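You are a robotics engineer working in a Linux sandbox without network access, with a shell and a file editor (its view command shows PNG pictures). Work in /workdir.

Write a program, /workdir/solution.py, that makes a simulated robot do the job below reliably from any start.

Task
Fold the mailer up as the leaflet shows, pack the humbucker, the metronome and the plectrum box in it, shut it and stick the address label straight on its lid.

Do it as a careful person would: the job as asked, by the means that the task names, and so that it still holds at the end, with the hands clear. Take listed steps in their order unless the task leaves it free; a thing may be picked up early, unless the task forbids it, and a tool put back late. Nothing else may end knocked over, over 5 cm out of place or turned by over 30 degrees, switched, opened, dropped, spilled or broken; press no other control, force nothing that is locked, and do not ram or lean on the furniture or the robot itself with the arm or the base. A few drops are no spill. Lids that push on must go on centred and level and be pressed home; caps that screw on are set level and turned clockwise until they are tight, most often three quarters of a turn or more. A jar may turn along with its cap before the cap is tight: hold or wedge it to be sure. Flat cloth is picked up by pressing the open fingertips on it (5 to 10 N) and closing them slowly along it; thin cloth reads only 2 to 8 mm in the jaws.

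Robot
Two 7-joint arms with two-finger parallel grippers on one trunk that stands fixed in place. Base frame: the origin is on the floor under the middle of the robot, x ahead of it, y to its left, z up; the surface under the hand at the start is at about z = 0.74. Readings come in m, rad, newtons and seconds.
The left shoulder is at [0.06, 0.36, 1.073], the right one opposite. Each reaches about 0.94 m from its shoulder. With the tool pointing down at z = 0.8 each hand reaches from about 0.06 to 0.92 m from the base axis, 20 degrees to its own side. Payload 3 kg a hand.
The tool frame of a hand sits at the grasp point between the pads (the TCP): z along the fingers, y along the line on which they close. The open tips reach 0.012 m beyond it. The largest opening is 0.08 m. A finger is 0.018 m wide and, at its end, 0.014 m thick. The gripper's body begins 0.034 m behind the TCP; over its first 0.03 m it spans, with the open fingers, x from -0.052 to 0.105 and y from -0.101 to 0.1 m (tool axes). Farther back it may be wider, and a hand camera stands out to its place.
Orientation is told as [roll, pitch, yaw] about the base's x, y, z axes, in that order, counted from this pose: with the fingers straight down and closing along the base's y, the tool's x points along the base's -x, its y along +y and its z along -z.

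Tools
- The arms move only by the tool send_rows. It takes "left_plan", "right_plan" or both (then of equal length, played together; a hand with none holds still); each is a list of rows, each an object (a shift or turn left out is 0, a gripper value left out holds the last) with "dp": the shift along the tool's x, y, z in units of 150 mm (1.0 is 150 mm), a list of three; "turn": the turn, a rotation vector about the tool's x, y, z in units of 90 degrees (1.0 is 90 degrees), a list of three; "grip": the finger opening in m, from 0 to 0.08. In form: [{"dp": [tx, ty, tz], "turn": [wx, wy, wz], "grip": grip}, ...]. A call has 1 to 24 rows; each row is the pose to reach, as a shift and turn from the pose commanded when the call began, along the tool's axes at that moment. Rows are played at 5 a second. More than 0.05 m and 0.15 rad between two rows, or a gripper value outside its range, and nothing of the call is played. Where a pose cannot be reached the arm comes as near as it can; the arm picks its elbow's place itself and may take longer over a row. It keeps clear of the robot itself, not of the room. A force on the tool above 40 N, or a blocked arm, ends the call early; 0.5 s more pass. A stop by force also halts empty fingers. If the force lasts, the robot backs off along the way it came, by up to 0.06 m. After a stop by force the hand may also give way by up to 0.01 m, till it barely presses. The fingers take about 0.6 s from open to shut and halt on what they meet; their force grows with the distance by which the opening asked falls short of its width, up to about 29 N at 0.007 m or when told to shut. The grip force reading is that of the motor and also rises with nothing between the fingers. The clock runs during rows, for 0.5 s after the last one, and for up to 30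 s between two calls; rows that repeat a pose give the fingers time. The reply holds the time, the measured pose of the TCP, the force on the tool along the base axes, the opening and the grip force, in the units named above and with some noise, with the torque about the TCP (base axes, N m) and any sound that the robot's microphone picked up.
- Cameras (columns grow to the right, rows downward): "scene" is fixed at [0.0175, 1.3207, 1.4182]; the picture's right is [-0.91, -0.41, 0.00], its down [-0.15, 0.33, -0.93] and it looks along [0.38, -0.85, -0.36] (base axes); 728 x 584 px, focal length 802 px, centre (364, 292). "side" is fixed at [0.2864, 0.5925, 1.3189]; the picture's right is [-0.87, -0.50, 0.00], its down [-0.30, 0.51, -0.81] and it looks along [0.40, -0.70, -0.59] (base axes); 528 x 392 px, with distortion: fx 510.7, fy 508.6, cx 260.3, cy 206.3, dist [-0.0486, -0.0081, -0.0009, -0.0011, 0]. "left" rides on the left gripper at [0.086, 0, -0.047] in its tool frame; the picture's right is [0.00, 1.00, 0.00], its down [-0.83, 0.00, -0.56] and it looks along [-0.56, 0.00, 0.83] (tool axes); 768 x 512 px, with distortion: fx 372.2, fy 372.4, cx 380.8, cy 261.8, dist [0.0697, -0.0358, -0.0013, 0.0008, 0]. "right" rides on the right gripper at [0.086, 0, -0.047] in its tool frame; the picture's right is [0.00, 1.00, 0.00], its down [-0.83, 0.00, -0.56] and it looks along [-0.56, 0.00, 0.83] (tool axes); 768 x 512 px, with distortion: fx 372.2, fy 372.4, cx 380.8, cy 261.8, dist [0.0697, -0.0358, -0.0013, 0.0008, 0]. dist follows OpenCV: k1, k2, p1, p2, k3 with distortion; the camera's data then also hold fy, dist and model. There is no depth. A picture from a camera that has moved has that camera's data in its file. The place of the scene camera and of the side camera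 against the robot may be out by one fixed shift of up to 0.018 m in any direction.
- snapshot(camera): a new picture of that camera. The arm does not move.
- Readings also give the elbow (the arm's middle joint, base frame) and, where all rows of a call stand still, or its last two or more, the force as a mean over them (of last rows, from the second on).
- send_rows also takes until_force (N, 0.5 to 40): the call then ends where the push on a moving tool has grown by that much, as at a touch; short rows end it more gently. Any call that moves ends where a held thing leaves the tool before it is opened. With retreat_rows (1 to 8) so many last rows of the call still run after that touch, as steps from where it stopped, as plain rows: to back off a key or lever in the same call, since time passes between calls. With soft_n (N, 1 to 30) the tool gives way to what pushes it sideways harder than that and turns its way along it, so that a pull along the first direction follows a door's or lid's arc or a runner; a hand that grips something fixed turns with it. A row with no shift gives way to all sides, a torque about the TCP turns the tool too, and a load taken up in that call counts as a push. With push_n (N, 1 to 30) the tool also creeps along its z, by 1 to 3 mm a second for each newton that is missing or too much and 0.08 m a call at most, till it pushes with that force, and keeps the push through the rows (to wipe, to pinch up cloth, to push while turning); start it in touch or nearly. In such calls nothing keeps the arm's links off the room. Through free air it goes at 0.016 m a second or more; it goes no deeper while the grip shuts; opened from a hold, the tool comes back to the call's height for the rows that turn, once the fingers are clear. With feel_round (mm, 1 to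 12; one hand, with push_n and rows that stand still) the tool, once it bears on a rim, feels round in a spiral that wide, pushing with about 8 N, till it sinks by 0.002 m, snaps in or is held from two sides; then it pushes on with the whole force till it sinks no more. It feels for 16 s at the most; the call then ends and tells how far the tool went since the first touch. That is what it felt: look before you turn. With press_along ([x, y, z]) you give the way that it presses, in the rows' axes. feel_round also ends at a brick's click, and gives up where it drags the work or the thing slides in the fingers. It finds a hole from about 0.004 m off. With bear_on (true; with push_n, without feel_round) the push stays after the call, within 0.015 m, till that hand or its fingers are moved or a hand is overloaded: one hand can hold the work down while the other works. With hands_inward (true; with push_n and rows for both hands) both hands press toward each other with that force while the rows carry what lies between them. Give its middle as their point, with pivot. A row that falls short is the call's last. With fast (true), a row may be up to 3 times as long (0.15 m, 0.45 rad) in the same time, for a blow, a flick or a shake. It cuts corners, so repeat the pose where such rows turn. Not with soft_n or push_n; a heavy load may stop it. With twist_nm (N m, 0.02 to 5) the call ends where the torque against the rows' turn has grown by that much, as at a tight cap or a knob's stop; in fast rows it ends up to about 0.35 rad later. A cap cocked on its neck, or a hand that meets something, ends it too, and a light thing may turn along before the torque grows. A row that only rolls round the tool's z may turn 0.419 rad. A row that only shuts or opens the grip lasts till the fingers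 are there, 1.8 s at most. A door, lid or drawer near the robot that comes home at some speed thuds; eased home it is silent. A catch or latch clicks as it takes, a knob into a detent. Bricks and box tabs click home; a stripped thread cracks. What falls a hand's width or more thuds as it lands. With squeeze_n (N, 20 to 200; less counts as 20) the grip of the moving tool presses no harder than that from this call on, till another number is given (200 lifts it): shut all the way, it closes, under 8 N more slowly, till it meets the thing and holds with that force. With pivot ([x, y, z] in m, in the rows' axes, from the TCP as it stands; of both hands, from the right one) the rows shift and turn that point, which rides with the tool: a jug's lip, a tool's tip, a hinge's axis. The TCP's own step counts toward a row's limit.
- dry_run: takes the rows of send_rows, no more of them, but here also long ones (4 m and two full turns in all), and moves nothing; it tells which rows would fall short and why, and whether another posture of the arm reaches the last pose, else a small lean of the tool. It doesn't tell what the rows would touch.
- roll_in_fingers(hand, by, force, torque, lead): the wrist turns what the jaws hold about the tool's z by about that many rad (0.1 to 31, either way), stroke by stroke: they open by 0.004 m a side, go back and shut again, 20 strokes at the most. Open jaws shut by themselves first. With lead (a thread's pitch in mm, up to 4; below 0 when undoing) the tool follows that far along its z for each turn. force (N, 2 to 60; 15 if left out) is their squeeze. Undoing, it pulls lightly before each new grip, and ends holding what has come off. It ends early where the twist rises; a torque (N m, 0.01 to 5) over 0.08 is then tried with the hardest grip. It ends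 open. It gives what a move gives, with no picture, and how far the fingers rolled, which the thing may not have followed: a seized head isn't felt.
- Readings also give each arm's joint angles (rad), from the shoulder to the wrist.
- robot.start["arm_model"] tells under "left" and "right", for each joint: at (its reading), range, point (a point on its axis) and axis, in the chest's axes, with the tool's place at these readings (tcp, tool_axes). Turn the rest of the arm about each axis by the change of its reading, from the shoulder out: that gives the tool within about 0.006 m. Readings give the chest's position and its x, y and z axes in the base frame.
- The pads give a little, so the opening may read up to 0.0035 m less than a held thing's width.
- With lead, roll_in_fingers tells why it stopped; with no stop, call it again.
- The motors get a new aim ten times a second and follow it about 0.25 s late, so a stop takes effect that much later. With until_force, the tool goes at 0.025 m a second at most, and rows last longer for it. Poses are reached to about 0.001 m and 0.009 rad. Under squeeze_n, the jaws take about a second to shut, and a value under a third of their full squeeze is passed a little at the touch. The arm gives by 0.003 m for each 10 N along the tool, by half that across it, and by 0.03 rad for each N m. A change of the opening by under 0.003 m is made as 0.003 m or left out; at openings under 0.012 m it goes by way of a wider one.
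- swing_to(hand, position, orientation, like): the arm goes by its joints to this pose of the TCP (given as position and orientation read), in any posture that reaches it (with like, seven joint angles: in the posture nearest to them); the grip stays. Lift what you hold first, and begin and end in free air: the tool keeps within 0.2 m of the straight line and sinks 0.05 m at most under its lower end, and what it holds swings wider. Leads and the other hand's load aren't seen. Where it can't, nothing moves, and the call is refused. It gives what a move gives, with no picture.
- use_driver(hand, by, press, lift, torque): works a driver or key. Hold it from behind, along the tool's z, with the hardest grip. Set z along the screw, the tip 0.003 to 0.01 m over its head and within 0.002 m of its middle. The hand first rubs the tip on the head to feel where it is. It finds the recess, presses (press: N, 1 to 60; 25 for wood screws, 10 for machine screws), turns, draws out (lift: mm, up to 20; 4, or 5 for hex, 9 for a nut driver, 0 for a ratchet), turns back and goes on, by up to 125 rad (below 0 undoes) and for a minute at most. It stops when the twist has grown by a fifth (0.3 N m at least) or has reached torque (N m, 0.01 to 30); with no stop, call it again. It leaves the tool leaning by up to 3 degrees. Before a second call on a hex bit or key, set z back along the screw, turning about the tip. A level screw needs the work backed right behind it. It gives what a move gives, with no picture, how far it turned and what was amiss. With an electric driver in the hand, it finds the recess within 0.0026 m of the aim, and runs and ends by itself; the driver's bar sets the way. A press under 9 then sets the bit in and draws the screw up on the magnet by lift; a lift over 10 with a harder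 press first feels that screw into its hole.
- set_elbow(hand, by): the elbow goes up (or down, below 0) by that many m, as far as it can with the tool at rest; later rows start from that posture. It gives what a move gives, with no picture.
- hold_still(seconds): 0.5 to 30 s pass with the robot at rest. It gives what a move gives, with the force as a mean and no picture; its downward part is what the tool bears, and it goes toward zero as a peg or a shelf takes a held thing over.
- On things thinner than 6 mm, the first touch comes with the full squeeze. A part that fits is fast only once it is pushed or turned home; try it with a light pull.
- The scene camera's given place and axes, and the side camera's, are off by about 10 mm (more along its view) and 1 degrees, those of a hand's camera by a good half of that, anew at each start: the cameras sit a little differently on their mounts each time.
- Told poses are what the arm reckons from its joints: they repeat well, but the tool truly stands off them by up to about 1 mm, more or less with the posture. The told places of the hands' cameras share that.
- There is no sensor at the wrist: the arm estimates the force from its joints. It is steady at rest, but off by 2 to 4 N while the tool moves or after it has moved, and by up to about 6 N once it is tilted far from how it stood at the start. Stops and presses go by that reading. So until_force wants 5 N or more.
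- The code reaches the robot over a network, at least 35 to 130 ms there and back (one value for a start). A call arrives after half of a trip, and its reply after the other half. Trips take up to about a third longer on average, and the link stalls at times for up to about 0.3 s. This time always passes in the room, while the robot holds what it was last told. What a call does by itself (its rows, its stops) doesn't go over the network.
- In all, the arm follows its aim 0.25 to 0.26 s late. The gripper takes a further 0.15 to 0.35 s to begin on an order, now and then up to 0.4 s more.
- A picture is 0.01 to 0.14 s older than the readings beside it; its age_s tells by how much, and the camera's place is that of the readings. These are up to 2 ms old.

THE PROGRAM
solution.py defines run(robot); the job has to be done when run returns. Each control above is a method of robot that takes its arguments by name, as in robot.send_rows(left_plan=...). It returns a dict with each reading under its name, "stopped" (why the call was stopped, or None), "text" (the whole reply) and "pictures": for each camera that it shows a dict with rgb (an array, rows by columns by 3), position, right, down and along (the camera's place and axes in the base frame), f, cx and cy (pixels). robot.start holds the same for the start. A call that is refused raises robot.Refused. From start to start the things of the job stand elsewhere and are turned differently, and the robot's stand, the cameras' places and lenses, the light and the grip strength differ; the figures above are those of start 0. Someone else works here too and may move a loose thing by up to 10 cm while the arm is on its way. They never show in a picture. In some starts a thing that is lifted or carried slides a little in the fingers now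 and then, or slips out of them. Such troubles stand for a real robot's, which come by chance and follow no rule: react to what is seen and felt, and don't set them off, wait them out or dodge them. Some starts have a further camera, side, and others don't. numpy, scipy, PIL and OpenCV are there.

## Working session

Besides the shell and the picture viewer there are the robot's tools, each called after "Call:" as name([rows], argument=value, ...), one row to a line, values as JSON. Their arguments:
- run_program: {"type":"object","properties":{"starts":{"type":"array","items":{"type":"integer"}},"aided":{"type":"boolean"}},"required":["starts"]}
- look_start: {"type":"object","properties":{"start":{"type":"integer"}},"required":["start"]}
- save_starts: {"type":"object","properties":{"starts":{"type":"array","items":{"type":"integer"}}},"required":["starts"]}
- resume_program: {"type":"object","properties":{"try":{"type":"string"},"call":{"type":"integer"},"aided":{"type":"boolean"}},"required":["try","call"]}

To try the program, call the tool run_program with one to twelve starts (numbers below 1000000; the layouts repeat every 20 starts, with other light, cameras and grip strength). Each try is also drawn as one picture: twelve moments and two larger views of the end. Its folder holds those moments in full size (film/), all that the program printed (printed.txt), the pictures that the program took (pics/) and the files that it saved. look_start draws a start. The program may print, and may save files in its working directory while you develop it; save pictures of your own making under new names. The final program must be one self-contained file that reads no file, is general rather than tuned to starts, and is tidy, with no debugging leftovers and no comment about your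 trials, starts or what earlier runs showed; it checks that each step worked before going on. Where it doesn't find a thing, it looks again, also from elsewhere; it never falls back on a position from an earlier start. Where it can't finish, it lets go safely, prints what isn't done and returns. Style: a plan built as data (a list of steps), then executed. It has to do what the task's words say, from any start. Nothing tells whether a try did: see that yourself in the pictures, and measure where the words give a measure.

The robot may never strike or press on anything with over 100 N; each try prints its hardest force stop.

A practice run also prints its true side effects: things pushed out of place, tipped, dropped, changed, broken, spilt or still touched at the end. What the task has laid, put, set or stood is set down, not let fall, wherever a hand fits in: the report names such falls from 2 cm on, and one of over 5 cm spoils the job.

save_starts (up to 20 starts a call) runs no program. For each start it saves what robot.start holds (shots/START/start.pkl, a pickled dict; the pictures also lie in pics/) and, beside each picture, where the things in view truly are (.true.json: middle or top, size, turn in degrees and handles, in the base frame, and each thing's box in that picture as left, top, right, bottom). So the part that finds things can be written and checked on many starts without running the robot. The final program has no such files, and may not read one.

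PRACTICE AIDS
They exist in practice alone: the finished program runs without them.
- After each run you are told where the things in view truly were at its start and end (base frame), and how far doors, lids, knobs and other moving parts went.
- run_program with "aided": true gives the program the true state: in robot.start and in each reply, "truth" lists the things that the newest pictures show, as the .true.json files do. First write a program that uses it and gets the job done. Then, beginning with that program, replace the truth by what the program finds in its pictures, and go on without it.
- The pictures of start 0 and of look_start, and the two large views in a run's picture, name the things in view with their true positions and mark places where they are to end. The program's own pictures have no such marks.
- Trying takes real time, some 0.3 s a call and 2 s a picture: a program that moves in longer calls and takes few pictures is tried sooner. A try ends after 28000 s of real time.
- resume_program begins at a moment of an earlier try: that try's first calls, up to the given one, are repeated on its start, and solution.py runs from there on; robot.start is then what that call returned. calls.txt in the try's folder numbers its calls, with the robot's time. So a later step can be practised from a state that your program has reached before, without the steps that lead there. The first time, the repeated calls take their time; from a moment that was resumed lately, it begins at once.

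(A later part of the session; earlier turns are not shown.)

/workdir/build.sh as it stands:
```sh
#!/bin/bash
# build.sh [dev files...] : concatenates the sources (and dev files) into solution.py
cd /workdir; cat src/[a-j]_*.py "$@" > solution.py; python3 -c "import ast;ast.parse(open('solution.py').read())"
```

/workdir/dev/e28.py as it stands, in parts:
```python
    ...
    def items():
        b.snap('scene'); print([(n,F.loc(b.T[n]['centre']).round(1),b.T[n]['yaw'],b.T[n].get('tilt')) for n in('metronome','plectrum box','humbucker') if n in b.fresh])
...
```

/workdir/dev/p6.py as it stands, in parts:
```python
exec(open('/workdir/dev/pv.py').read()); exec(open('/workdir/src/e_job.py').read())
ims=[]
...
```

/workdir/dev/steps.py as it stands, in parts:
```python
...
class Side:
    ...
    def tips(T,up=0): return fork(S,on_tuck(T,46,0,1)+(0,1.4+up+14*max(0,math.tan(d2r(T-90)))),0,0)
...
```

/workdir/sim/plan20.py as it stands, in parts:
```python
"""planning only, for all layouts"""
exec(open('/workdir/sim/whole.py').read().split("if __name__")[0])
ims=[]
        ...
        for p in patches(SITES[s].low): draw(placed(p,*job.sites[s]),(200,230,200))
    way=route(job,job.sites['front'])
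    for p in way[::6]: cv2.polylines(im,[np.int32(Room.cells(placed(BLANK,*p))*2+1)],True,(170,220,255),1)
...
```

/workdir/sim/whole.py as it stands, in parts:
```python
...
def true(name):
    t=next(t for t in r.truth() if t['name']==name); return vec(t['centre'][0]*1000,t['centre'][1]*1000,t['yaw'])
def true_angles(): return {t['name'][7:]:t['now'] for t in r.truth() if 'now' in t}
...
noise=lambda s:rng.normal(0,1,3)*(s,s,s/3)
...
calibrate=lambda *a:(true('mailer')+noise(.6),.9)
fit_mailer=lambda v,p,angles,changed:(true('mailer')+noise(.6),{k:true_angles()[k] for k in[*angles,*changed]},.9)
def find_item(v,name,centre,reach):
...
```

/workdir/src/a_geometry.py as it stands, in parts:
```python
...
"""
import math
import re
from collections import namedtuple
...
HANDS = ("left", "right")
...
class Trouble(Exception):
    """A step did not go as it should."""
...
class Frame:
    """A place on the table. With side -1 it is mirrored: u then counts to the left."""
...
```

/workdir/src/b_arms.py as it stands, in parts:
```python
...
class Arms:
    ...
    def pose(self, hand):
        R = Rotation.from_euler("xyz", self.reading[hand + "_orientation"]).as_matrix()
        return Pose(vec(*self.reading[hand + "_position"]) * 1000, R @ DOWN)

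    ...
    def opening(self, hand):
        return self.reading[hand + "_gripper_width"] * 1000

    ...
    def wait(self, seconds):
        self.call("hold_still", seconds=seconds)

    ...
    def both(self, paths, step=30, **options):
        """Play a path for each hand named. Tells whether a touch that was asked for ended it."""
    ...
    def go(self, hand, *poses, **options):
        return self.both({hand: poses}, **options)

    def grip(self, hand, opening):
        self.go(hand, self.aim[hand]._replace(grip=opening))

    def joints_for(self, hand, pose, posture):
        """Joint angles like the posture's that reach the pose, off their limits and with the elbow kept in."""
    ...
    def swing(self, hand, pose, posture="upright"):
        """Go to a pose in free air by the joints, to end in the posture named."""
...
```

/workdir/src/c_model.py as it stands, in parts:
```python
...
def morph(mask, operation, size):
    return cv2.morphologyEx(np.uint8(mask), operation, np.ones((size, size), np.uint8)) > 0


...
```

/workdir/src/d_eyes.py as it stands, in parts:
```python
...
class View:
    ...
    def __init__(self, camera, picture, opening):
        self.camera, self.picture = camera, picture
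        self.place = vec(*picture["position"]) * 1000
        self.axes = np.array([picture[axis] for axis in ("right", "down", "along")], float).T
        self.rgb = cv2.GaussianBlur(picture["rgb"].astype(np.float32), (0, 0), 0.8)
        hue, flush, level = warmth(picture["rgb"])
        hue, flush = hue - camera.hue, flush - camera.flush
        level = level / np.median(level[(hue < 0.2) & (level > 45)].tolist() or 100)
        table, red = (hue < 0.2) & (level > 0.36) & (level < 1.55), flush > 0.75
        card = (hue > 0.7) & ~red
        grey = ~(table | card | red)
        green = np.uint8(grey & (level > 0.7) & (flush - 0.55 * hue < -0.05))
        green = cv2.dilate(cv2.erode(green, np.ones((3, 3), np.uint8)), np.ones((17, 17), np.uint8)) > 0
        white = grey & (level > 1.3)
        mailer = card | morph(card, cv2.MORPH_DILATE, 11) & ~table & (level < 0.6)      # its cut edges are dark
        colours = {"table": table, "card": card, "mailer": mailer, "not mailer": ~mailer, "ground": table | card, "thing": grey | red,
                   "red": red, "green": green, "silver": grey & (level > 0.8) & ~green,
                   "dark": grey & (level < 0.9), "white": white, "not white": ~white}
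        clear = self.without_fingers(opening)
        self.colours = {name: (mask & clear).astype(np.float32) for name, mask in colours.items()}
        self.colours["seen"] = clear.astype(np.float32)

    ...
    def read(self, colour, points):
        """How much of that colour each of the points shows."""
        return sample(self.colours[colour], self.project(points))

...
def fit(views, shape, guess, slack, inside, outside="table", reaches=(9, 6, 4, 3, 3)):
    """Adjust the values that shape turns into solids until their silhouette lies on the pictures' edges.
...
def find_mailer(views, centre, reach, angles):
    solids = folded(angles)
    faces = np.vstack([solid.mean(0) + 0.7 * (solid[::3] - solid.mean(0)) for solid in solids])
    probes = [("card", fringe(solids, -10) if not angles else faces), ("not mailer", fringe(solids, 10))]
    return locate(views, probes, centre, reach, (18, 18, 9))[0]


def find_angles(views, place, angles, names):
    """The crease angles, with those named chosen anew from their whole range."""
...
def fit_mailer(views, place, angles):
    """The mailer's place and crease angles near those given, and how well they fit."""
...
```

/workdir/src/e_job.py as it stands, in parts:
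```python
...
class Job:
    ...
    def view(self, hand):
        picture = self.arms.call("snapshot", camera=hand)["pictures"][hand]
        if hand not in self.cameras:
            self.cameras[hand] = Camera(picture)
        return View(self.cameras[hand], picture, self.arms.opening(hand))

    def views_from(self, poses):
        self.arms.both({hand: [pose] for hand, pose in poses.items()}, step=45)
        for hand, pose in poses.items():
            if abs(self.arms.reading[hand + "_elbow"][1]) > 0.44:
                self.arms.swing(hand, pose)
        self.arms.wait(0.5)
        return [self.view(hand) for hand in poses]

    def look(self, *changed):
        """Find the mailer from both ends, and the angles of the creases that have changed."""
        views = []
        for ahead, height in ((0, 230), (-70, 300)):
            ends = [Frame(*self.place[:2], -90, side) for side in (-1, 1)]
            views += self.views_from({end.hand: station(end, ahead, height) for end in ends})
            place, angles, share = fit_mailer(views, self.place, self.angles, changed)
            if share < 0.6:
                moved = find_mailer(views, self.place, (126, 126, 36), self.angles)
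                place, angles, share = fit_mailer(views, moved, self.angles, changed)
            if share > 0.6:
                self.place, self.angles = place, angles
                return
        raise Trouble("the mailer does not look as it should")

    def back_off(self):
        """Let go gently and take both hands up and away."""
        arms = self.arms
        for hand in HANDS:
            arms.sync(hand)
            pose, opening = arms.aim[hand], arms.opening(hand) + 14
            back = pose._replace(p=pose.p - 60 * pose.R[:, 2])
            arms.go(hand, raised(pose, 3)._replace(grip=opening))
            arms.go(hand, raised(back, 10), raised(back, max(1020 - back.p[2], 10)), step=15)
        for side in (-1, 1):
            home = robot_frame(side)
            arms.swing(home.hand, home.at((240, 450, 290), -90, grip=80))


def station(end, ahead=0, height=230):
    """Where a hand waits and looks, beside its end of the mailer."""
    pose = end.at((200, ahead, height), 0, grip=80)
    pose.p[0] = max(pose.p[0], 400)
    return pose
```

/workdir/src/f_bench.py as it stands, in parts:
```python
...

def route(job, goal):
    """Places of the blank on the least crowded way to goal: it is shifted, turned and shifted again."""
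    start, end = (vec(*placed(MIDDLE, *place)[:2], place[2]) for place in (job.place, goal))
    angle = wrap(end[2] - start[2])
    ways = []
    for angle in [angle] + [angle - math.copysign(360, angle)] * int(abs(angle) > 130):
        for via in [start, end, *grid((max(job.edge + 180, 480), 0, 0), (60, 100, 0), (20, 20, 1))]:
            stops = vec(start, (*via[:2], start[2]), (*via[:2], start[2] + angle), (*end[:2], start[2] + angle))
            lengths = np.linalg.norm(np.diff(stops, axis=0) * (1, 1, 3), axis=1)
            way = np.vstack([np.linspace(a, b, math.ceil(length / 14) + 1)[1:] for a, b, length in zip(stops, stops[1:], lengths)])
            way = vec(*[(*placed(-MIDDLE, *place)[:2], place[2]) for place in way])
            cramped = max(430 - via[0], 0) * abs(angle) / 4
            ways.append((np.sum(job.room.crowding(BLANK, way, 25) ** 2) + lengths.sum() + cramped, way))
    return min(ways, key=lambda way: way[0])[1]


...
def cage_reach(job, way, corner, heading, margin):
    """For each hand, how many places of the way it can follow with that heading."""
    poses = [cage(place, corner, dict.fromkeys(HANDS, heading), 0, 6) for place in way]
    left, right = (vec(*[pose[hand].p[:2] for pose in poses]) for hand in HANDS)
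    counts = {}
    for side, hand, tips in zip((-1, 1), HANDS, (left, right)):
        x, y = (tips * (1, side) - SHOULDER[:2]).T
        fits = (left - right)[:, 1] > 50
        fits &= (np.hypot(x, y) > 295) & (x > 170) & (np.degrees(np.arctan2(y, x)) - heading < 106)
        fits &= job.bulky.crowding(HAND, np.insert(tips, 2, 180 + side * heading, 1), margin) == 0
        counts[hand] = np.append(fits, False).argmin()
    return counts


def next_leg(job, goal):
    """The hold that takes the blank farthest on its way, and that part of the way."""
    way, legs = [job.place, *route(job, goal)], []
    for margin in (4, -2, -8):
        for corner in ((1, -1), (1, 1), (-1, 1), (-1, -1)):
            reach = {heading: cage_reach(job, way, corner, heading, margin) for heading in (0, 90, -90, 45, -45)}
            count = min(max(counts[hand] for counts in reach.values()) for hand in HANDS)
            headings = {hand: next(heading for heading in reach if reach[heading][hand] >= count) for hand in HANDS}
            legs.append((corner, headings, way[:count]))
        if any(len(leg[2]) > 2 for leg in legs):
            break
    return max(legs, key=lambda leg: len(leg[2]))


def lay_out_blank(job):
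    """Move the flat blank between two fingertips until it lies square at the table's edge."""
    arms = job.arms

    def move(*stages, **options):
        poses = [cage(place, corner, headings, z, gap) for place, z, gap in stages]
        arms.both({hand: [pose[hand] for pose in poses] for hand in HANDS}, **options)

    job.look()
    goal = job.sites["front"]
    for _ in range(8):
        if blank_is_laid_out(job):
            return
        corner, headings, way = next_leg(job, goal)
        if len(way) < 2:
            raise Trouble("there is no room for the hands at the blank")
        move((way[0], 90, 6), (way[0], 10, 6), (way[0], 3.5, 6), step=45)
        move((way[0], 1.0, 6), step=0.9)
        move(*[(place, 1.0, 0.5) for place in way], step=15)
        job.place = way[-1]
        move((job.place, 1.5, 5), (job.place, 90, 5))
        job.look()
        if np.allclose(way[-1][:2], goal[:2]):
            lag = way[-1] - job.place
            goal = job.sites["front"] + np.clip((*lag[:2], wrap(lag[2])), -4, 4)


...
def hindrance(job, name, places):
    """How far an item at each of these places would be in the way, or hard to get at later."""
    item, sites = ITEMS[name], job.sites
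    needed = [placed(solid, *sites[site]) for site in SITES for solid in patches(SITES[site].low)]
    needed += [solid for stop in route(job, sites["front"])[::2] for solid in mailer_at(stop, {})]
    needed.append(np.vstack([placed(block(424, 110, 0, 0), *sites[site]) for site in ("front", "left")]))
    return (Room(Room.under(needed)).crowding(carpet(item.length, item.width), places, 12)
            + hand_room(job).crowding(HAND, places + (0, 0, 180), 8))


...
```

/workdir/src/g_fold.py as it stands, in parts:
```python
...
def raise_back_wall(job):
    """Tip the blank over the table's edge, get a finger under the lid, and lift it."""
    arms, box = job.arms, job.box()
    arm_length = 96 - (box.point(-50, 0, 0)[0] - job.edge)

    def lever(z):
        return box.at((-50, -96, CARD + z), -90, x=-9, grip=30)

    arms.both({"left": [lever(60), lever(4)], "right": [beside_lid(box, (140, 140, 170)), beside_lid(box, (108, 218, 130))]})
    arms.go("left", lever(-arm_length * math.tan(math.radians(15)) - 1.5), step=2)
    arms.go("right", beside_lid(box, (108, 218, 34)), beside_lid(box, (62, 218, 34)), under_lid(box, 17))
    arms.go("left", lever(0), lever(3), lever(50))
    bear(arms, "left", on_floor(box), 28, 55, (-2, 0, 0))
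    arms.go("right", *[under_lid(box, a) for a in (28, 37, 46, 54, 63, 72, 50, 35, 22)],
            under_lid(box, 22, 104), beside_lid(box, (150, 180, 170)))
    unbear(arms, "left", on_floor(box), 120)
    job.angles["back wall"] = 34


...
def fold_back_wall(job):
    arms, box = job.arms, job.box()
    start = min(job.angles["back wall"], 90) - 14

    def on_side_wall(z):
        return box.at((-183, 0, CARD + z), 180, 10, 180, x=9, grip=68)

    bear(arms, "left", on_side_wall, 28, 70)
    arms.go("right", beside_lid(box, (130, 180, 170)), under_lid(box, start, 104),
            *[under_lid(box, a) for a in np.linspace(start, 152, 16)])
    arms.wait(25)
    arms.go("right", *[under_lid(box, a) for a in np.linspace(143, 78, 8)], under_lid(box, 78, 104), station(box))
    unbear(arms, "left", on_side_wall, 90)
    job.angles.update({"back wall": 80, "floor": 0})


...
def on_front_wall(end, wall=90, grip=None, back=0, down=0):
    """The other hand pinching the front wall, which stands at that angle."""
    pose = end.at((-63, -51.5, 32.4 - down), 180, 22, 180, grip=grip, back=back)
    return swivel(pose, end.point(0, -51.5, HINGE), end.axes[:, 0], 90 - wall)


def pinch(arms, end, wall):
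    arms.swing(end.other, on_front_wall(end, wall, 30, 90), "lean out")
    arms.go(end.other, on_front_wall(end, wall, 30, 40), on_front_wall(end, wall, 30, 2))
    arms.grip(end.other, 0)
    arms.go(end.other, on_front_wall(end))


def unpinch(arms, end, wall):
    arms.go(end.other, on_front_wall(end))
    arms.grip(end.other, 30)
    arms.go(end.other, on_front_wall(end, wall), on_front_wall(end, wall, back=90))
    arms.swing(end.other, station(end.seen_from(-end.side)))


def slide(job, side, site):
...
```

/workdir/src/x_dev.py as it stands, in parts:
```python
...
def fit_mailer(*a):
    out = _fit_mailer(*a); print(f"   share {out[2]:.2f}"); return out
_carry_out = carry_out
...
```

```bash
cd /workdir; python3 - <<'E'
p='src/d_eyes.py'; s=open(p).read()
s=s.replace("mailer = card | morph(card, cv2.MORPH_DILATE, 11) & ~table & (level < 0.6)      # its cut edges are dark","mailer = card | morph(card, cv2.MORPH_DILATE, 13) & morph(table, cv2.MORPH_DILATE, 13) & ~table & (level < 0.7)")
open(p,'w').write(s)

p='src/e_job.py'; s=open(p).read()
a=s.index("    def views_from("); b=s.index("    def back_off(")
s=s[:a]+'''    def views_from(self, poses):
        self.arms.both({hand: [pose] for hand, pose in poses.items()}, step=45)
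        for hand in poses:
            self.arms.straighten(hand)
        self.arms.wait(0.5)
        return [self.view(hand) for hand in poses]

    def look(self, *changed):
        """Find the mailer from both ends: as expected, with other angles at the creases changed, or moved."""
        views = []
        for ahead, height in ((0, 230), (-70, 300), (60, 340)):
            ends = [Frame(*self.place[:2], -90, side) for side in (-1, 1)]
            views += self.views_from({end.hand: station(end, ahead, height) for end in ends})
            fits = [fit_mailer(views, self.place, self.angles)]
            if fits[0][2] < 0.8:
                for place in (self.place, find_mailer(views, self.place, (126, 126, 36), self.angles)):
                    fits.append(fit_mailer(views, place, find_angles(views, place, self.angles, changed)))
            place, angles, share = max(fits, key=lambda fit: fit[2])
            if share > 0.7:
                self.place, self.angles = place, angles
                return
        raise Trouble("the mailer does not look as it should")

'''+s[b:]
open(p,'w').write(s)

p='src/b_arms.py'; s=open(p).read()
s=s.rstrip('\n')+'''

    def straighten(self, hand):
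        """Bring an arm that has wandered into an odd posture back to the upright one."""
        off = self.reading[hand + "_joint angles"] - self.joints_for(hand, self.aim[hand], "upright")
        if abs(self.reading[hand + "_elbow"][1]) > 0.44 or np.abs(off).max() > 1:
            self.swing(hand, self.aim[hand])


'''
open(p,'w').write(s)

p='src/g_fold.py'; s=open(p).read()
s=s.replace('job.angles["back wall"] = 34','job.angles["back wall"] = 25')
s=s.replace('start = min(job.angles["back wall"], 90) - 14','start = np.clip(job.angles["back wall"] - 14, 17, 76)')
s=s.replace('job.angles.update({"back wall": 80, "floor": 0})','job.angles.update({"back wall": 82, "lid": 9})\n    job.angles.pop("floor", 0)')
a=s.index("def pinch("); b=s.index("def unpinch(")
s=s[:a]+'''def pinch(arms, end, wall):
    """Come down in front of the lid's reach, take the front wall and stand it upright."""
    wall = min(wall, 88)
    above = [on_front_wall(end, wall, 46, back) for back in (90, 12)]
    above = [pose._replace(p=pose.p - 10 * end.axes[:, 1]) for pose in above]
    arms.swing(end.other, above[0], "lean out")
    arms.go(end.other, above[1], on_front_wall(end, wall, 30, 2))
    arms.grip(end.other, 0)
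    if not 1.2 < arms.opening(end.other) < 5:
        raise Trouble("the front wall is not in the fingers")
    arms.go(end.other, on_front_wall(end))


'''+s[b:]
open(p,'w').write(s)

p='src/f_bench.py'; s=open(p).read()
s=s.replace("fits = (left - right)[:, 1] > 50","fits = ((left - right)[:, 1] > 50) & (tips[:, 0] > job.edge)")
s=s.replace("cramped = max(430 - via[0], 0) * abs(angle) / 4","cramped = max(430 - via[0], job.edge + 130 - via[0], 0) * abs(angle) / 4")
s=s.replace('''        move((way[0], 1.0, 6), step=0.9)
        move(*[(place, 1.0, 0.5) for place in way], step=15)''','''        move((way[0], 1.3, 6), step=0.8)
        move(*[(place, 1.3, 0.8) for place in way], step=12)''')
open(p,'w').write(s)
p='sim/whole.py'; s=open(p).read()
s=s.replace("fit_mailer=lambda v,p,angles,changed:(true('mailer')+noise(.6),{k:true_angles()[k] for k in[*angles,*changed]},.9)","fit_mailer=lambda v,p,angles:(true('mailer')+noise(.6),{k:true_angles().get(k,0) for k in angles},.9)")
open(p,'w').write(s)
p='src/x_dev.py'; s=open(p).read()
s=s.replace('''print(f"   share {out[2]:.2f}")''','''print(f"   share {out[2]:.2f}") if out[2] < .86 else 0''')
open(p,'w').write(s)
E
python3 /tmp/o.py | cut -c35-; python3 sim/plan20.py | sed 's/  */ /g; s/.*legs/legs/; s/[a-z]*>0//g' | cut -c1-200
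```

```text
') [474.8  41.2 -88.4] {'back wall': 25, 'front wall': 79, 'floor': 25} 0.93 0.2s | bw24 fw80
') [474.7  41.2 -88.9] {'back wall': 82, 'front wall': 80, 'lid': 9} 0.94 0.3s | 475,42,-89 bw82 fw80 l9
') [510.1  10.3 -89.9] {'back wall': 88, 'front wall': 94, 'lid': 7} 0.89 0.2s | 511,10,-90 bw88 fw90 l6
') [513.9   5.1 -92.1] {'back wall': 90, 'front wall': 94, 'lid': 16} 0.90 0.2s | ?
') [527.8  40.1 -88.6] {'back wall': 24, 'front wall': 79, 'floor': 24} 0.90 0.2s | bw23 fw80
') [527.3  40.4 -89.1] {'back wall': 82, 'front wall': 81, 'lid': 9} 0.93 0.2s | 527,41,-89 bw82 fw80 l9
') [527.8  40.4 -89.1] {'back wall': 82, 'front wall': 81, 'lid': 8} 0.89 0.2s | high
t') [430.3  43.7 -86.3] {'back wall': 25, 'front wall': 79, 'floor': 25} 0.91 0.3s | bw24 fw80
t') [430.6  44.  -86.6] {'back wall': 82, 'front wall': 83, 'lid': 9} 0.89 0.3s | 430,44,-87 bw81 fw80 l10
t') [430.5  43.9 -86.6] {'back wall': 83, 'front wall': 83, 'lid': 8} 0.93 0.2s | high
') [325.2  42.9 -88.2] {'back wall': 23, 'front wall': 80, 'floor': 23} 0.94 0.2s | bw22 fw80
') [320.2  42.7 -88.1] {'back wall': 24} 0.87 0.1s | 320,43,-88 bw24
') [320.1  42.7 -88. ] {'back wall': 24} 0.87 0.2s | 320,43,-88 bw24
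') [324.6  39.7 -89.6] {} 0.97 0.1s | 324,40,-90
legs 2 |    (1, -1)[0, -90][578. -36. -63.] (1, -1)[0, 90][525. 40. -90.] 1s
legs 1 | pick ple 7    (1, -1)[0, 0][525. 40. -90.] 1s
legs -2 |    (-1, 1)[0, 90][506. -20. 173.] 2s
legs 1 |    (1, -1)[0, 0][375. 40. -90.] 1s
legs 4 |    (-1, -1)[0, -45][573. -78. -2.] (1, -1)[0, 0][551. -70. -39.] (1, -1)[0, -90][540. -54. -71.] (1, 1)[0, 0][475. 40. -90.] 1s
legs 2 |    (1, 1)[0, 0][358. -0. -90.] (1, -1)[0, 0][325. 40. -90.] 1s
legs -2 |  (-1, -1)[0, 0][497. 25. 12.] 1s
legs 2 | pick ple 26    (1, 1)[0, 0][379. 27. -90.] (1, -1)[0, 0][375. 40. -90.] 1s
legs 1 |    (1, -1)[0, 0][475. 40. -90.] 1s
legs -2 |   (-1, -1)[0, 0][493. -69. 12.] 1s
legs 1 |    (1, 1)[0, 0][425. 40. -90.] 1s
legs 2 |    (1, 1)[0, 0][370. 17. -90.] (1, -1)[0, 0][325. 40. -90.] 1s
legs 1 |    (1, -1)[0, 0][425. 40. -90.] 1s
legs 1 |    (1, -1)[0, 0][425. 40. -90.] 1s
legs 1 |   (1, -1)[0, 0][525. 40. -90.] 0s
legs 3 |   (-1, 1)[0, -45][446. 35. 170.] (1, 1)[0, 0][370. 17. 270.] (1, -1)[0, 0][325. 40. 270.] 1s
legs 4 | pick ple 12  pick met 11   (-1, -1)[0, 0][520. 110. 146.] (-1, 1)[0, 0][490. 114. 197.] (1, 1)[-45, 45][400. 51. 270.] (1, -1)[0, 0][375. 40. 270.] 2s
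legs 2 |    (-1, 1)[0, 0][610. -4. 179.] (1, 1)[0, 0][525. 40. 270.] 2s
legs 2 |   (1, 1)[0, 0][387. 48. -90.] (1, -1)[0, 0][325. 40. -90.] 1s
legs 1 |    (1, -1)[0, 0][325. 40. -90.] 1s
```

```bash
cd /workdir; python3 - <<'E'
p='src/f_bench.py'; s=open(p).read()
s=s.replace("        fits = ((left - right)[:, 1] > 50) & (tips[:, 0] > job.edge)\n","""        fits = (left - right)[:, 1] > 50
        fits &= np.diff(np.maximum(job.edge - tips[:, 0], 0), prepend=0) >= 0     # or the tip may hit the table's edge
""")
open(p,'w').write(s)
E
python3 sim/plan20.py 0 2 4 6 9 15 16 17 | sed 's/  */ /g; s/.*legs/legs/; s/[a-z]*>0//g' | cut -c1-200; ./build.sh src/x_dev.py
```

```text
legs 2 |    (1, -1)[0, -90][578. -36. -63.] (1, -1)[0, 90][525. 40. -90.] 1s
legs 2 |    (-1, 1)[0, -45][492. -21. 196.] (1, 1)[0, 0][425. 40. 270.] 2s
legs 3 |    (-1, -1)[0, -45][564. -77. -16.] (1, -1)[0, -90][540. -54. -71.] (1, -1)[0, -45][475. 40. -90.] 1s
legs -2 |  (-1, -1)[0, 0][480. 25. -16.] 1s
legs -2 |   (-1, -1)[0, 0][476. -68. -16.] 1s
legs 3 |   (-1, 1)[0, -45][446. 35. 170.] (1, 1)[0, 0][370. 17. 270.] (1, -1)[0, 0][325. 40. 270.] 1s
legs 4 | pick ple 12  pick met 11   (-1, -1)[0, 0][520. 110. 146.] (-1, 1)[0, 0][490. 114. 197.] (1, 1)[-45, 45][400. 51. 270.] (1, -1)[0, 0][375. 40. 270.] 2s
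legs 2 |    (-1, 1)[0, 0][602. -5. 193.] (1, 1)[0, 0][525. 40. 270.] 2s
```

```bash
cd /workdir; python3 - <<'E'
p='src/f_bench.py'; s=open(p).read()
s=s.replace("""        fits &= np.diff(np.maximum(job.edge - tips[:, 0], 0), prepend=0) >= 0     # or the tip may hit the table's edge
""","""        inset = tips[:, 0] - job.edge       # a tip that has left the table must not run into its edge
        fits &= (np.minimum.accumulate(inset) > -6) | (inset < -19) | (np.diff(inset, prepend=inset[0]) <= 0)
""")
open(p,'w').write(s)
E
python3 sim/plan20.py 0 2 4 6 9 15 16 17 | sed 's/  */ /g; s/.*legs/legs/; s/[a-z]*>0//g' | cut -c1-200; ./build.sh src/x_dev.py
```

```text
legs 2 |    (1, -1)[0, -90][578. -36. -63.] (1, -1)[0, 90][525. 40. -90.] 1s
legs 2 |    (-1, 1)[0, -45][492. -21. 196.] (1, 1)[0, 0][425. 40. 270.] 2s
legs 3 |    (-1, -1)[0, -45][564. -77. -16.] (1, -1)[0, -90][540. -54. -71.] (1, -1)[0, -45][475. 40. -90.] 1s
legs 2 |  (-1, -1)[0, 0][480. 25. -16.] (1, -1)[0, 0][425. 40. -90.] 1s
legs -2 |   (-1, -1)[0, 0][476. -68. -16.] 1s
legs 3 |   (-1, 1)[0, -45][446. 35. 170.] (1, 1)[0, 0][370. 17. 270.] (1, -1)[0, 0][325. 40. 270.] 1s
legs 4 | pick ple 12  pick met 11   (-1, -1)[0, 0][520. 110. 146.] (-1, 1)[0, 0][490. 114. 197.] (1, 1)[-45, 45][400. 51. 270.] (1, -1)[0, 0][375. 40. 270.] 2s
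legs 2 |    (-1, 1)[0, 0][602. -5. 193.] (1, 1)[0, 0][525. 40. 270.] 2s
```

```bash
cd /workdir; python3 - <<'E'
p='src/f_bench.py'; s=open(p).read()
s=s.replace('''def route(job, goal):
    """Places of the blank on the least crowded way to goal: it is shifted, turned and shifted again."""''','''def routes(job, goal):
    """Ways of the blank to goal, the least crowded first: it is shifted, turned and shifted again."""''')
s=s.replace("    return min(ways, key=lambda way: way[0])[1]\n","    return [way for _, way in sorted(ways, key=lambda way: way[0])]\n")
s=s.replace('route(job, sites["front"])[::2]','routes(job, sites["front"])[0][::2]')
a=s.index("    way, legs = [job.place"); b=s.index("def lay_out_blank")
s=s[:a]+'''    ways, legs = routes(job, goal)[:10], []
    for margin, way in itertools.product((4, -2, -8), ways):
        way = [job.place, *way]
        for corner in ((1, -1), (1, 1), (-1, 1), (-1, -1)):
            reach = {heading: cage_reach(job, way, corner, heading, margin) for heading in (0, 90, -90, 45, -45)}
            count = min(max(counts[hand] for counts in reach.values()) for hand in HANDS)
            headings = {hand: next(heading for heading in reach if reach[heading][hand] >= count) for hand in HANDS}
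            legs.append((corner, headings, way[:count]))
        if any(len(leg[2]) >= min(4, len(way)) for leg in legs):
            break
    return max(legs, key=lambda leg: len(leg[2]))


'''+s[b:]
open(p,'w').write(s)
p='src/a_geometry.py'; s=open(p).read(); s=s.replace("import math\n","import itertools\nimport math\n"); open(p,'w').write(s)
p='sim/plan20.py'; s=open(p).read(); s=s.replace("way=route(job,job.sites['front'])","way=routes(job,job.sites['front'])[0]"); open(p,'w').write(s)
E
python3 sim/plan20.py 0 2 4 6 9 15 16 17 | sed 's/  */ /g; s/.*route/route/; s/[a-z]*>0//g' | cut -c1-200; ./build.sh src/x_dev.py
```

```text
route 0 0 legs 2 |    (1, -1)[0, -90][578. -36. -63.] (1, -1)[0, 90][525. 40. -90.] 1s
route 0 0 legs 2 |    (-1, 1)[0, -45][492. -21. 196.] (1, 1)[0, 0][425. 40. 270.] 2s
route 0 0 legs 3 |    (-1, -1)[0, -45][564. -77. -16.] (1, -1)[0, -90][540. -54. -71.] (1, -1)[0, -45][475. 40. -90.] 1s
route 0 0 legs 2 |  (-1, -1)[0, 0][480. 25. -16.] (1, -1)[0, 0][425. 40. -90.] 1s
route 0 0 legs 3 |   (-1, -1)[0, 0][476. -68. -16.] (-1, -1)[0, 0][480. -35. -16.] (1, -1)[0, -45][425. 40. -90.] 1s
route 0 0 legs 3 |   (-1, 1)[0, -45][446. 35. 170.] (1, 1)[0, 0][370. 17. 270.] (1, -1)[0, 0][325. 40. 270.] 1s
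route 0 0 legs 4 | pick ple 12  pick met 11   (-1, -1)[0, 0][520. 110. 146.] (-1, 1)[0, 0][490. 114. 197.] (1, 1)[-45, 45][400. 51. 270.] (1, -1)[0, 0][375. 40. 270.] 2s
route 0 0 legs 2 |    (-1, 1)[0, 0][602. -5. 193.] (1, 1)[0, 0][525. 40. 270.] 2s
```

Call:
run_program(starts=[1,5,9,16], aided=true)

```text
start 1: the program ran to its end; ended at 870 s after 501 calls; force stops 4, the hardest at 50 N; side effects: none; picture: runs/063_start1/film.png
truly, at the start (base frame, m): mailer middle [0.521, -0.018, 0.741], turned -91.0 degrees; humbucker middle [0.586, 0.333, 0.75], turned 125.0 degrees; mailer inside top [0.525, -0.018, 0.743], turned -91.0 degrees; metronome middle [0.635, 0.217, 0.749], turned 26.0 degrees; plectrum box middle [0.737, 0.342, 0.749], turned 141.0 degrees; address label middle [0.647, -0.33, 0.816], turned -109.0 degrees; power lead middle [0.575, 0.472, 0.742]; power plug middle [0.687, 0.451, 0.745], turned 90.0 degrees; power plug middle [0.687, 0.493, 0.745], turned 90.0 degrees; patch lead middle [0.573, 0.558, 0.743]; patch plug middle [0.694, 0.537, 0.746], turned 90.0 degrees; mailer right back ear middle [0.594, -0.137, 0.741], turned to 0.0 degrees (shut 90.0, open 0.0); mailer right wall top middle [0.517, -0.172, 0.741], turned to 0.0 degrees (shut 90.0, open 0.0); mailer right inner wall middle [0.516, -0.201, 0.741], turned to 0.0 degrees (shut 90.0, open 0.0); mailer right lid wing middle [0.673, -0.128, 0.741], turned to 0.0 degrees (shut 90.0, open 0.0); patch plug middle [0.694, 0.579, 0.746], turned 90.0 degrees
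truly, at the end (base frame, m): mailer middle [0.54, 0.06, 0.742], turned -98.0 degrees; humbucker middle [0.59, 0.35, 0.75], turned -165.0 degrees; mailer inside top [0.544, 0.06, 0.743], turned -98.0 degrees; metronome middle [0.567, 0.126, 0.752], turned -8.0 degrees; plectrum box middle [0.554, 0.0, 0.752], turned 173.0 degrees; address label middle [0.647, -0.33, 0.816], turned -109.0 degrees; mailer right lid wing middle [0.54, -0.047, 0.831], turned to -7.0 degrees (shut 90.0, open 0.0); mailer left lid wing middle [0.57, 0.163, 0.831], turned to -5.9 degrees (shut 90.0, open 0.0); mailer right wall top middle [0.526, -0.034, 0.794], turned to 95.0 degrees (shut 90.0, open 0.0); mailer left wall top middle [0.553, 0.155, 0.794], turned to 94.9 degrees (shut 90.0, open 0.0); mailer right back ear middle [0.555, -0.038, 0.766], turned to 89.4 degrees (shut 90.0, open 0.0); mailer tuck flap middle [0.499, 0.066, 0.876], turned to 12.3 degrees (shut 90.0, open 0.0); mailer right outer wall middle [0.526, -0.037, 0.768], turned to 89.5 degrees (shut 90.0, open 0.0); mailer left outer wall middle [0.554, 0.158, 0.768], turned to 89.5 degrees (shut 90.0, open 0.0); mailer right inner wall middle [0.527, -0.03, 0.768], turned to 84.2 degrees (shut 90.0, open 0.0); mailer left inner wall middle [0.553, 0.151, 0.768], turned to 84.6 degrees (shut 90.0, open 0.0)
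truly, parts that move: mailer right back ear turns from 90 (shut) to 0 (open) degrees: 0 at the start, -1 to 142.8 on the way, 89.4 at the end; mailer right wall top turns from 90 (shut) to 0 (open) degrees: 0 at the start, 0 to 99.5 on the way, 95 at the end; mailer right inner wall turns from 90 (shut) to 0 (open) degrees: 0 at the start, 0 to 105.9 on the way, 84.2 at the end; mailer right lid wing turns from 90 (shut) to 0 (open) degrees: 0 at the start, -18.8 to 1.3 on the way, -7 at the end; mailer right front ear turns from 90 (shut) to 0 (open) degrees: -0 at the start, -0.1 to 155.2 on the way, 89.4 at the end; mailer left inner wall turns from 90 (shut) to 0 (open) degrees: 0 at the start, -0.1 to 116 on the way, 84.6 at the end; mailer left front ear turns from 90 (shut) to 0 (open) degrees: -0 at the start, -1.5 to 153.3 on the way, 89.4 at the end; mailer right outer wall turns from 90 (shut) to 0 (open) degrees: -0 at the start, -0 to 90.5 on the way, 89.5 at the end

start 5: the program ran to its end; ended at 326 s after 187 calls; force stops 1, the hardest at 40 N; side effects: none; picture: runs/063_start5/film.png
truly, at the start (base frame, m): mailer middle [0.435, -0.168, 0.741], turned -80.0 degrees; humbucker middle [0.404, 0.271, 0.75], turned 83.0 degrees; mailer inside top [0.439, -0.167, 0.743], turned -80.0 degrees; metronome middle [0.59, 0.141, 0.749], turned 119.0 degrees; plectrum box middle [0.439, 0.181, 0.749], turned -26.0 degrees; address label middle [0.362, -0.435, 0.816], turned -105.0 degrees; mailer right back ear middle [0.531, -0.27, 0.741], turned to 0.0 degrees (shut 90.0, open 0.0); mailer right lid wing middle [0.606, -0.245, 0.741], turned to 0.0 degrees (shut 90.0, open 0.0); mailer right wall top middle [0.462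, -0.321, 0.741], turned to -0.0 degrees (shut 90.0, open 0.0); mailer right outer wall middle [0.457, -0.291, 0.741], turned to -0.0 degrees (shut 90.0, open 0.0); power plug middle [0.487, 0.351, 0.745], turned 90.0 degrees; mailer right inner wall middle [0.467, -0.349, 0.741], turned to 0.0 degrees (shut 90.0, open 0.0); mailer lid middle [0.587, -0.141, 0.741], turned to -0.0 degrees (shut 90.0, open 0.0); mailer back wall middle [0.512, -0.154, 0.741], turned to -0.0 degrees (shut 90.0, open 0.0); power plug middle [0.487, 0.393, 0.745], turned 90.0 degrees; label feeder middle [0.413, -0.449, 0.777], turned -105.0 degrees
truly, at the end (base frame, m): mailer middle [0.247, 0.072, 0.747], turned -117.0 degrees; humbucker middle [0.731, 0.291, 0.75], turned 172.0 degrees; mailer inside top [0.251, 0.07, 0.748], turned -117.0 degrees; metronome middle [0.67, 0.221, 0.749], turned 60.0 degrees; plectrum box middle [0.74, 0.211, 0.749], turned -52.0 degrees; address label middle [0.362, -0.435, 0.816], turned -105.0 degrees; mailer right lid wing middle [0.329, -0.088, 0.785], turned to 0.0 degrees (shut 90.0, open 0.0); mailer tuck flap middle [0.436, -0.023, 0.815], turned to -0.7 degrees (shut 90.0, open 0.0); mailer lid middle [0.377, 0.007, 0.785], turned to -0.5 degrees (shut 90.0, open 0.0); mailer right back ear middle [0.26, -0.066, 0.752], turned to 0.5 degrees (shut 90.0, open 0.0); mailer back wall middle [0.315, 0.038, 0.753], turned to 31.3 degrees (shut 90.0, open 0.0); mailer left front ear middle [0.253, 0.2, 0.778], turned to 1.0 degrees (shut 90.0, open 0.0); mailer left inner wall middle [0.33, 0.236, 0.747], turned to 0.6 degrees (shut 90.0, open 0.0); mailer left wall top middle [0.317, 0.21, 0.747], turned to -0.6 degrees (shut 90.0, open 0.0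); mailer left lid wing middle [0.425, 0.101, 0.785], turned to 0.0 degrees (shut 90.0, open 0.0); mailer right outer wall middle [0.191, -0.04, 0.747], turned to 0.1 degrees (shut 90.0, open 0.0)
truly, parts that move: mailer right back ear turns from 90 (shut) to 0 (open) degrees: 0 at the start, 0 to 0.5 on the way, 0.5 at the end; mailer right lid wing turns from 90 (shut) to 0 (open) degrees: 0 at the start, 0 to 0 on the way, 0 at the end; mailer right wall top turns from 90 (shut) to 0 (open) degrees: -0 at the start, -0 to 0.1 on the way, 0.1 at the end; mailer right outer wall turns from 90 (shut) to 0 (open) degrees: -0 at the start, -0.3 to 0.1 on the way, 0.1 at the end; mailer right inner wall turns from 90 (shut) to 0 (open) degrees: 0 at the start, 0 to 0 on the way, 0 at the end; mailer lid turns from 90 (shut) to 0 (open) degrees: -0 at the start, -1.9 to 7.3 on the way, -0.5 at the end; mailer back wall turns from 90 (shut) to 0 (open) degrees: -0 at the start, -2.7 to 45.4 on the way, 31.3 at the end; mailer front wall turns from 90 (shut) to 0 (open) degrees: 0 at the start, -4.8 to 135.6 on the way, 79.5 at the end

start 9: the program ran to its end; ended at 127 s after 79 calls; force stops 1, the hardest at 40 N; side effects: none; picture: runs/063_start9/film.png
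truly, at the start (base frame, m): mailer middle [0.509, -0.061, 0.741], turned 40.0 degrees; humbucker middle [0.526, 0.279, 0.75], turned -17.0 degrees; mailer inside top [0.507, -0.058, 0.743], turned 40.0 degrees; metronome middle [0.417, 0.269, 0.749], turned -151.0 degrees; plectrum box middle [0.742, 0.317, 0.749], turned -160.0 degrees; address label middle [0.631, -0.321, 0.816], turned -90.0 degrees; mailer left front ear middle [0.47, -0.195, 0.741], turned to -0.0 degrees (shut 90.0, open 0.0); mailer front wall middle [0.56, -0.12, 0.741], turned to 0.0 degrees (shut 90.0, open 0.0); mailer left outer wall middle [0.414, -0.142, 0.741], turned to -0.0 degrees (shut 90.0, open 0.0); mailer left wall top middle [0.392, -0.161, 0.741], turned to 0.0 degrees (shut 90.0, open 0.0); mailer left inner wall middle [0.37, -0.18, 0.741], turned to 0.0 degrees (shut 90.0, open 0.0); mailer left back ear middle [0.371, -0.078, 0.741], turned to 0.0 degrees (shut 90.0, open 0.0); label feeder middle [0.684, -0.321, 0.777], turned -90.0 degrees; mailer back wall middle [0.459, -0.001, 0.741], turned to -0.0 degrees (shut 90.0, open 0.0); mailer right front ear middle [0.648, -0.043, 0.741], turned to -0.0 degrees (shut 90.0, open 0.0); mailer right outer wall middle [0.604, 0.021, 0.741], turned to -0.0 degrees (shut 90.0, open 0.0)
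truly, at the end (base frame, m): mailer middle [0.475, -0.066, 0.742], turned -15.0 degrees; humbucker middle [0.582, 0.346, 0.75], turned 15.0 degrees; mailer inside top [0.476, -0.063, 0.743], turned -15.0 degrees; metronome middle [0.42, 0.379, 0.749], turned 60.0 degrees; plectrum box middle [0.742, 0.317, 0.749], turned -160.0 degrees; address label middle [0.631, -0.321, 0.816], turned -90.0 degrees; mailer front wall middle [0.454, -0.141, 0.742], turned to 0.1 degrees (shut 90.0, open 0.0); mailer right front ear middle [0.568, -0.171, 0.742], turned to 0.0 degrees (shut 90.0, open 0.0); mailer lid middle [0.516, 0.083, 0.742], turned to 0.0 degrees (shut 90.0, open 0.0); mailer tuck flap middle [0.535, 0.153, 0.742], turned to 0.0 degrees (shut 90.0, open 0.0); mailer left lid wing middle [0.414, 0.111, 0.742], turned to 0.0 degrees (shut 90.0, open 0.0); mailer left front ear middle [0.342, -0.109, 0.742], turned to 0.0 degrees (shut 90.0, open 0.0); mailer back wall middle [0.496, 0.009, 0.742], turned to -0.0 degrees (shut 90.0, open 0.0); label feeder middle [0.684, -0.321, 0.777], turned -90.0 degrees; mailer right outer wall middle [0.595, -0.1, 0.742], turned to -0.0 degrees (shut 90.0, open 0.0); mailer left back ear middle [0.382, 0.039, 0.742], turned to 0.0 degrees (shut 90.0, open 0.0)
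truly, parts that move: mailer left front ear turns from 90 (shut) to 0 (open) degrees: -0 at the start, -0 to -0 on the way, 0 at the end; mailer front wall turns from 90 (shut) to 0 (open) degrees: 0 at the start, 0 to 0.1 on the way, 0.1 at the end; mailer left outer wall turns from 90 (shut) to 0 (open) degrees: -0 at the start, -0 to -0 on the way, -0 at the end; mailer left wall top turns from 90 (shut) to 0 (open) degrees: 0 at the start, 0 to 0.3 on the way, 0.3 at the end; mailer left inner wall turns from 90 (shut) to 0 (open) degrees: 0 at the start, 0 to 0 on the way, 0 at the end; mailer left back ear turns from 90 (shut) to 0 (open) degrees: 0 at the start, 0 to 0 on the way, 0 at the end; mailer back wall turns from 90 (shut) to 0 (open) degrees: -0 at the start, -0 to -0 on the way, -0 at the end; mailer right front ear turns from 90 (shut) to 0 (open) degrees: -0 at the start, -0 to -0 on the way, 0 at the end

start 16: the program ran to its end; ended at 586 s after 311 calls; force stops 0; side effects: none; picture: runs/063_start16/film.png
truly, at the start (base frame, m): mailer middle [0.567, -0.014, 0.741], turned 96.0 degrees; humbucker middle [0.402, 0.231, 0.75], turned -131.0 degrees; mailer inside top [0.563, -0.014, 0.743], turned 96.0 degrees; metronome middle [0.55, 0.338, 0.749], turned 68.0 degrees; plectrum box middle [0.652, 0.234, 0.749], turned -86.0 degrees; address label middle [0.423, -0.272, 0.816], turned -91.0 degrees; mailer left back ear middle [0.502, -0.138, 0.741], turned to 0.0 degrees (shut 90.0, open 0.0); mailer left outer wall middle [0.579, -0.138, 0.741], turned to -0.0 degrees (shut 90.0, open 0.0); mailer left wall top middle [0.582, -0.168, 0.741], turned to -0.0 degrees (shut 90.0, open 0.0); label feeder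 middle [0.476, -0.273, 0.777], turned -91.0 degrees; mailer left inner wall middle [0.585, -0.197, 0.741], turned to 0.0 degrees (shut 90.0, open 0.0); mailer left lid wing middle [0.423, -0.134, 0.741], turned to 0.0 degrees (shut 90.0, open 0.0); mailer back wall middle [0.489, -0.021, 0.741], turned to -0.0 degrees (shut 90.0, open 0.0); mailer left front ear middle [0.654, -0.123, 0.741], turned to -0.0 degrees (shut 90.0, open 0.0); mailer lid middle [0.413, -0.029, 0.741], turned to -0.0 degrees (shut 90.0, open 0.0); mailer front wall middle [0.644, -0.006, 0.741], turned to 0.0 degrees (shut 90.0, open 0.0)
truly, at the end (base frame, m): mailer middle [0.511, 0.169, 0.741], turned -90.0 degrees; humbucker middle [0.38, 0.334, 0.75], turned -165.0 degrees; mailer inside top [0.515, 0.169, 0.743], turned -90.0 degrees; metronome middle [0.571, 0.37, 0.749], turned 60.0 degrees; plectrum box middle [0.7, 0.269, 0.749], turned -120.0 degrees; address label middle [0.423, -0.272, 0.816], turned -91.0 degrees; mailer tuck flap middle [0.559, 0.169, 0.917], turned to -2.7 degrees (shut 90.0, open 0.0); mailer right lid wing middle [0.542, 0.082, 0.844], turned to 91.1 degrees (shut 90.0, open 0.0); mailer left lid wing middle [0.562, 0.275, 0.845], turned to -1.2 degrees (shut 90.0, open 0.0); mailer lid middle [0.562, 0.169, 0.844], turned to 3.5 degrees (shut 90.0, open 0.0); mailer left wall top middle [0.512, 0.264, 0.795], turned to 88.3 degrees (shut 90.0, open 0.0); mailer right wall top middle [0.511, 0.074, 0.795], turned to 81.2 degrees (shut 90.0, open 0.0); mailer left front ear middle [0.483, 0.264, 0.767], turned to 89.4 degrees (shut 90.0, open 0.0); mailer left inner wall middle [0.512, 0.26, 0.769], turned to 91.0 degrees (shut 90.0, open 0.0); mailer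 left outer wall middle [0.512, 0.267, 0.768], turned to 89.5 degrees (shut 90.0, open 0.0); mailer right inner wall middle [0.511, 0.077, 0.77], turned to 97.9 degrees (shut 90.0, open 0.0)
truly, parts that move: mailer left back ear turns from 90 (shut) to 0 (open) degrees: 0 at the start, -5.3 to 141.2 on the way, 89.4 at the end; mailer left outer wall turns from 90 (shut) to 0 (open) degrees: -0 at the start, -0.1 to 90.5 on the way, 89.5 at the end; mailer left wall top turns from 90 (shut) to 0 (open) degrees: -0 at the start, -0.7 to 88.6 on the way, 88.3 at the end; mailer left inner wall turns from 90 (shut) to 0 (open) degrees: 0 at the start, -0.1 to 116.1 on the way, 91 at the end; mailer left lid wing turns from 90 (shut) to 0 (open) degrees: 0 at the start, -2.3 to 0.1 on the way, -1.2 at the end; mailer back wall turns from 90 (shut) to 0 (open) degrees: -0 at the start, -0 to 97.3 on the way, 89.1 at the end; mailer left front ear turns from 90 (shut) to 0 (open) degrees: -0 at the start, -1.3 to 152.5 on the way, 89.4 at the end; mailer lid turns from 90 (shut) to 0 (open) degrees: -0 at the start, -0 to 21.1 on the way, 3.5 at the end
```

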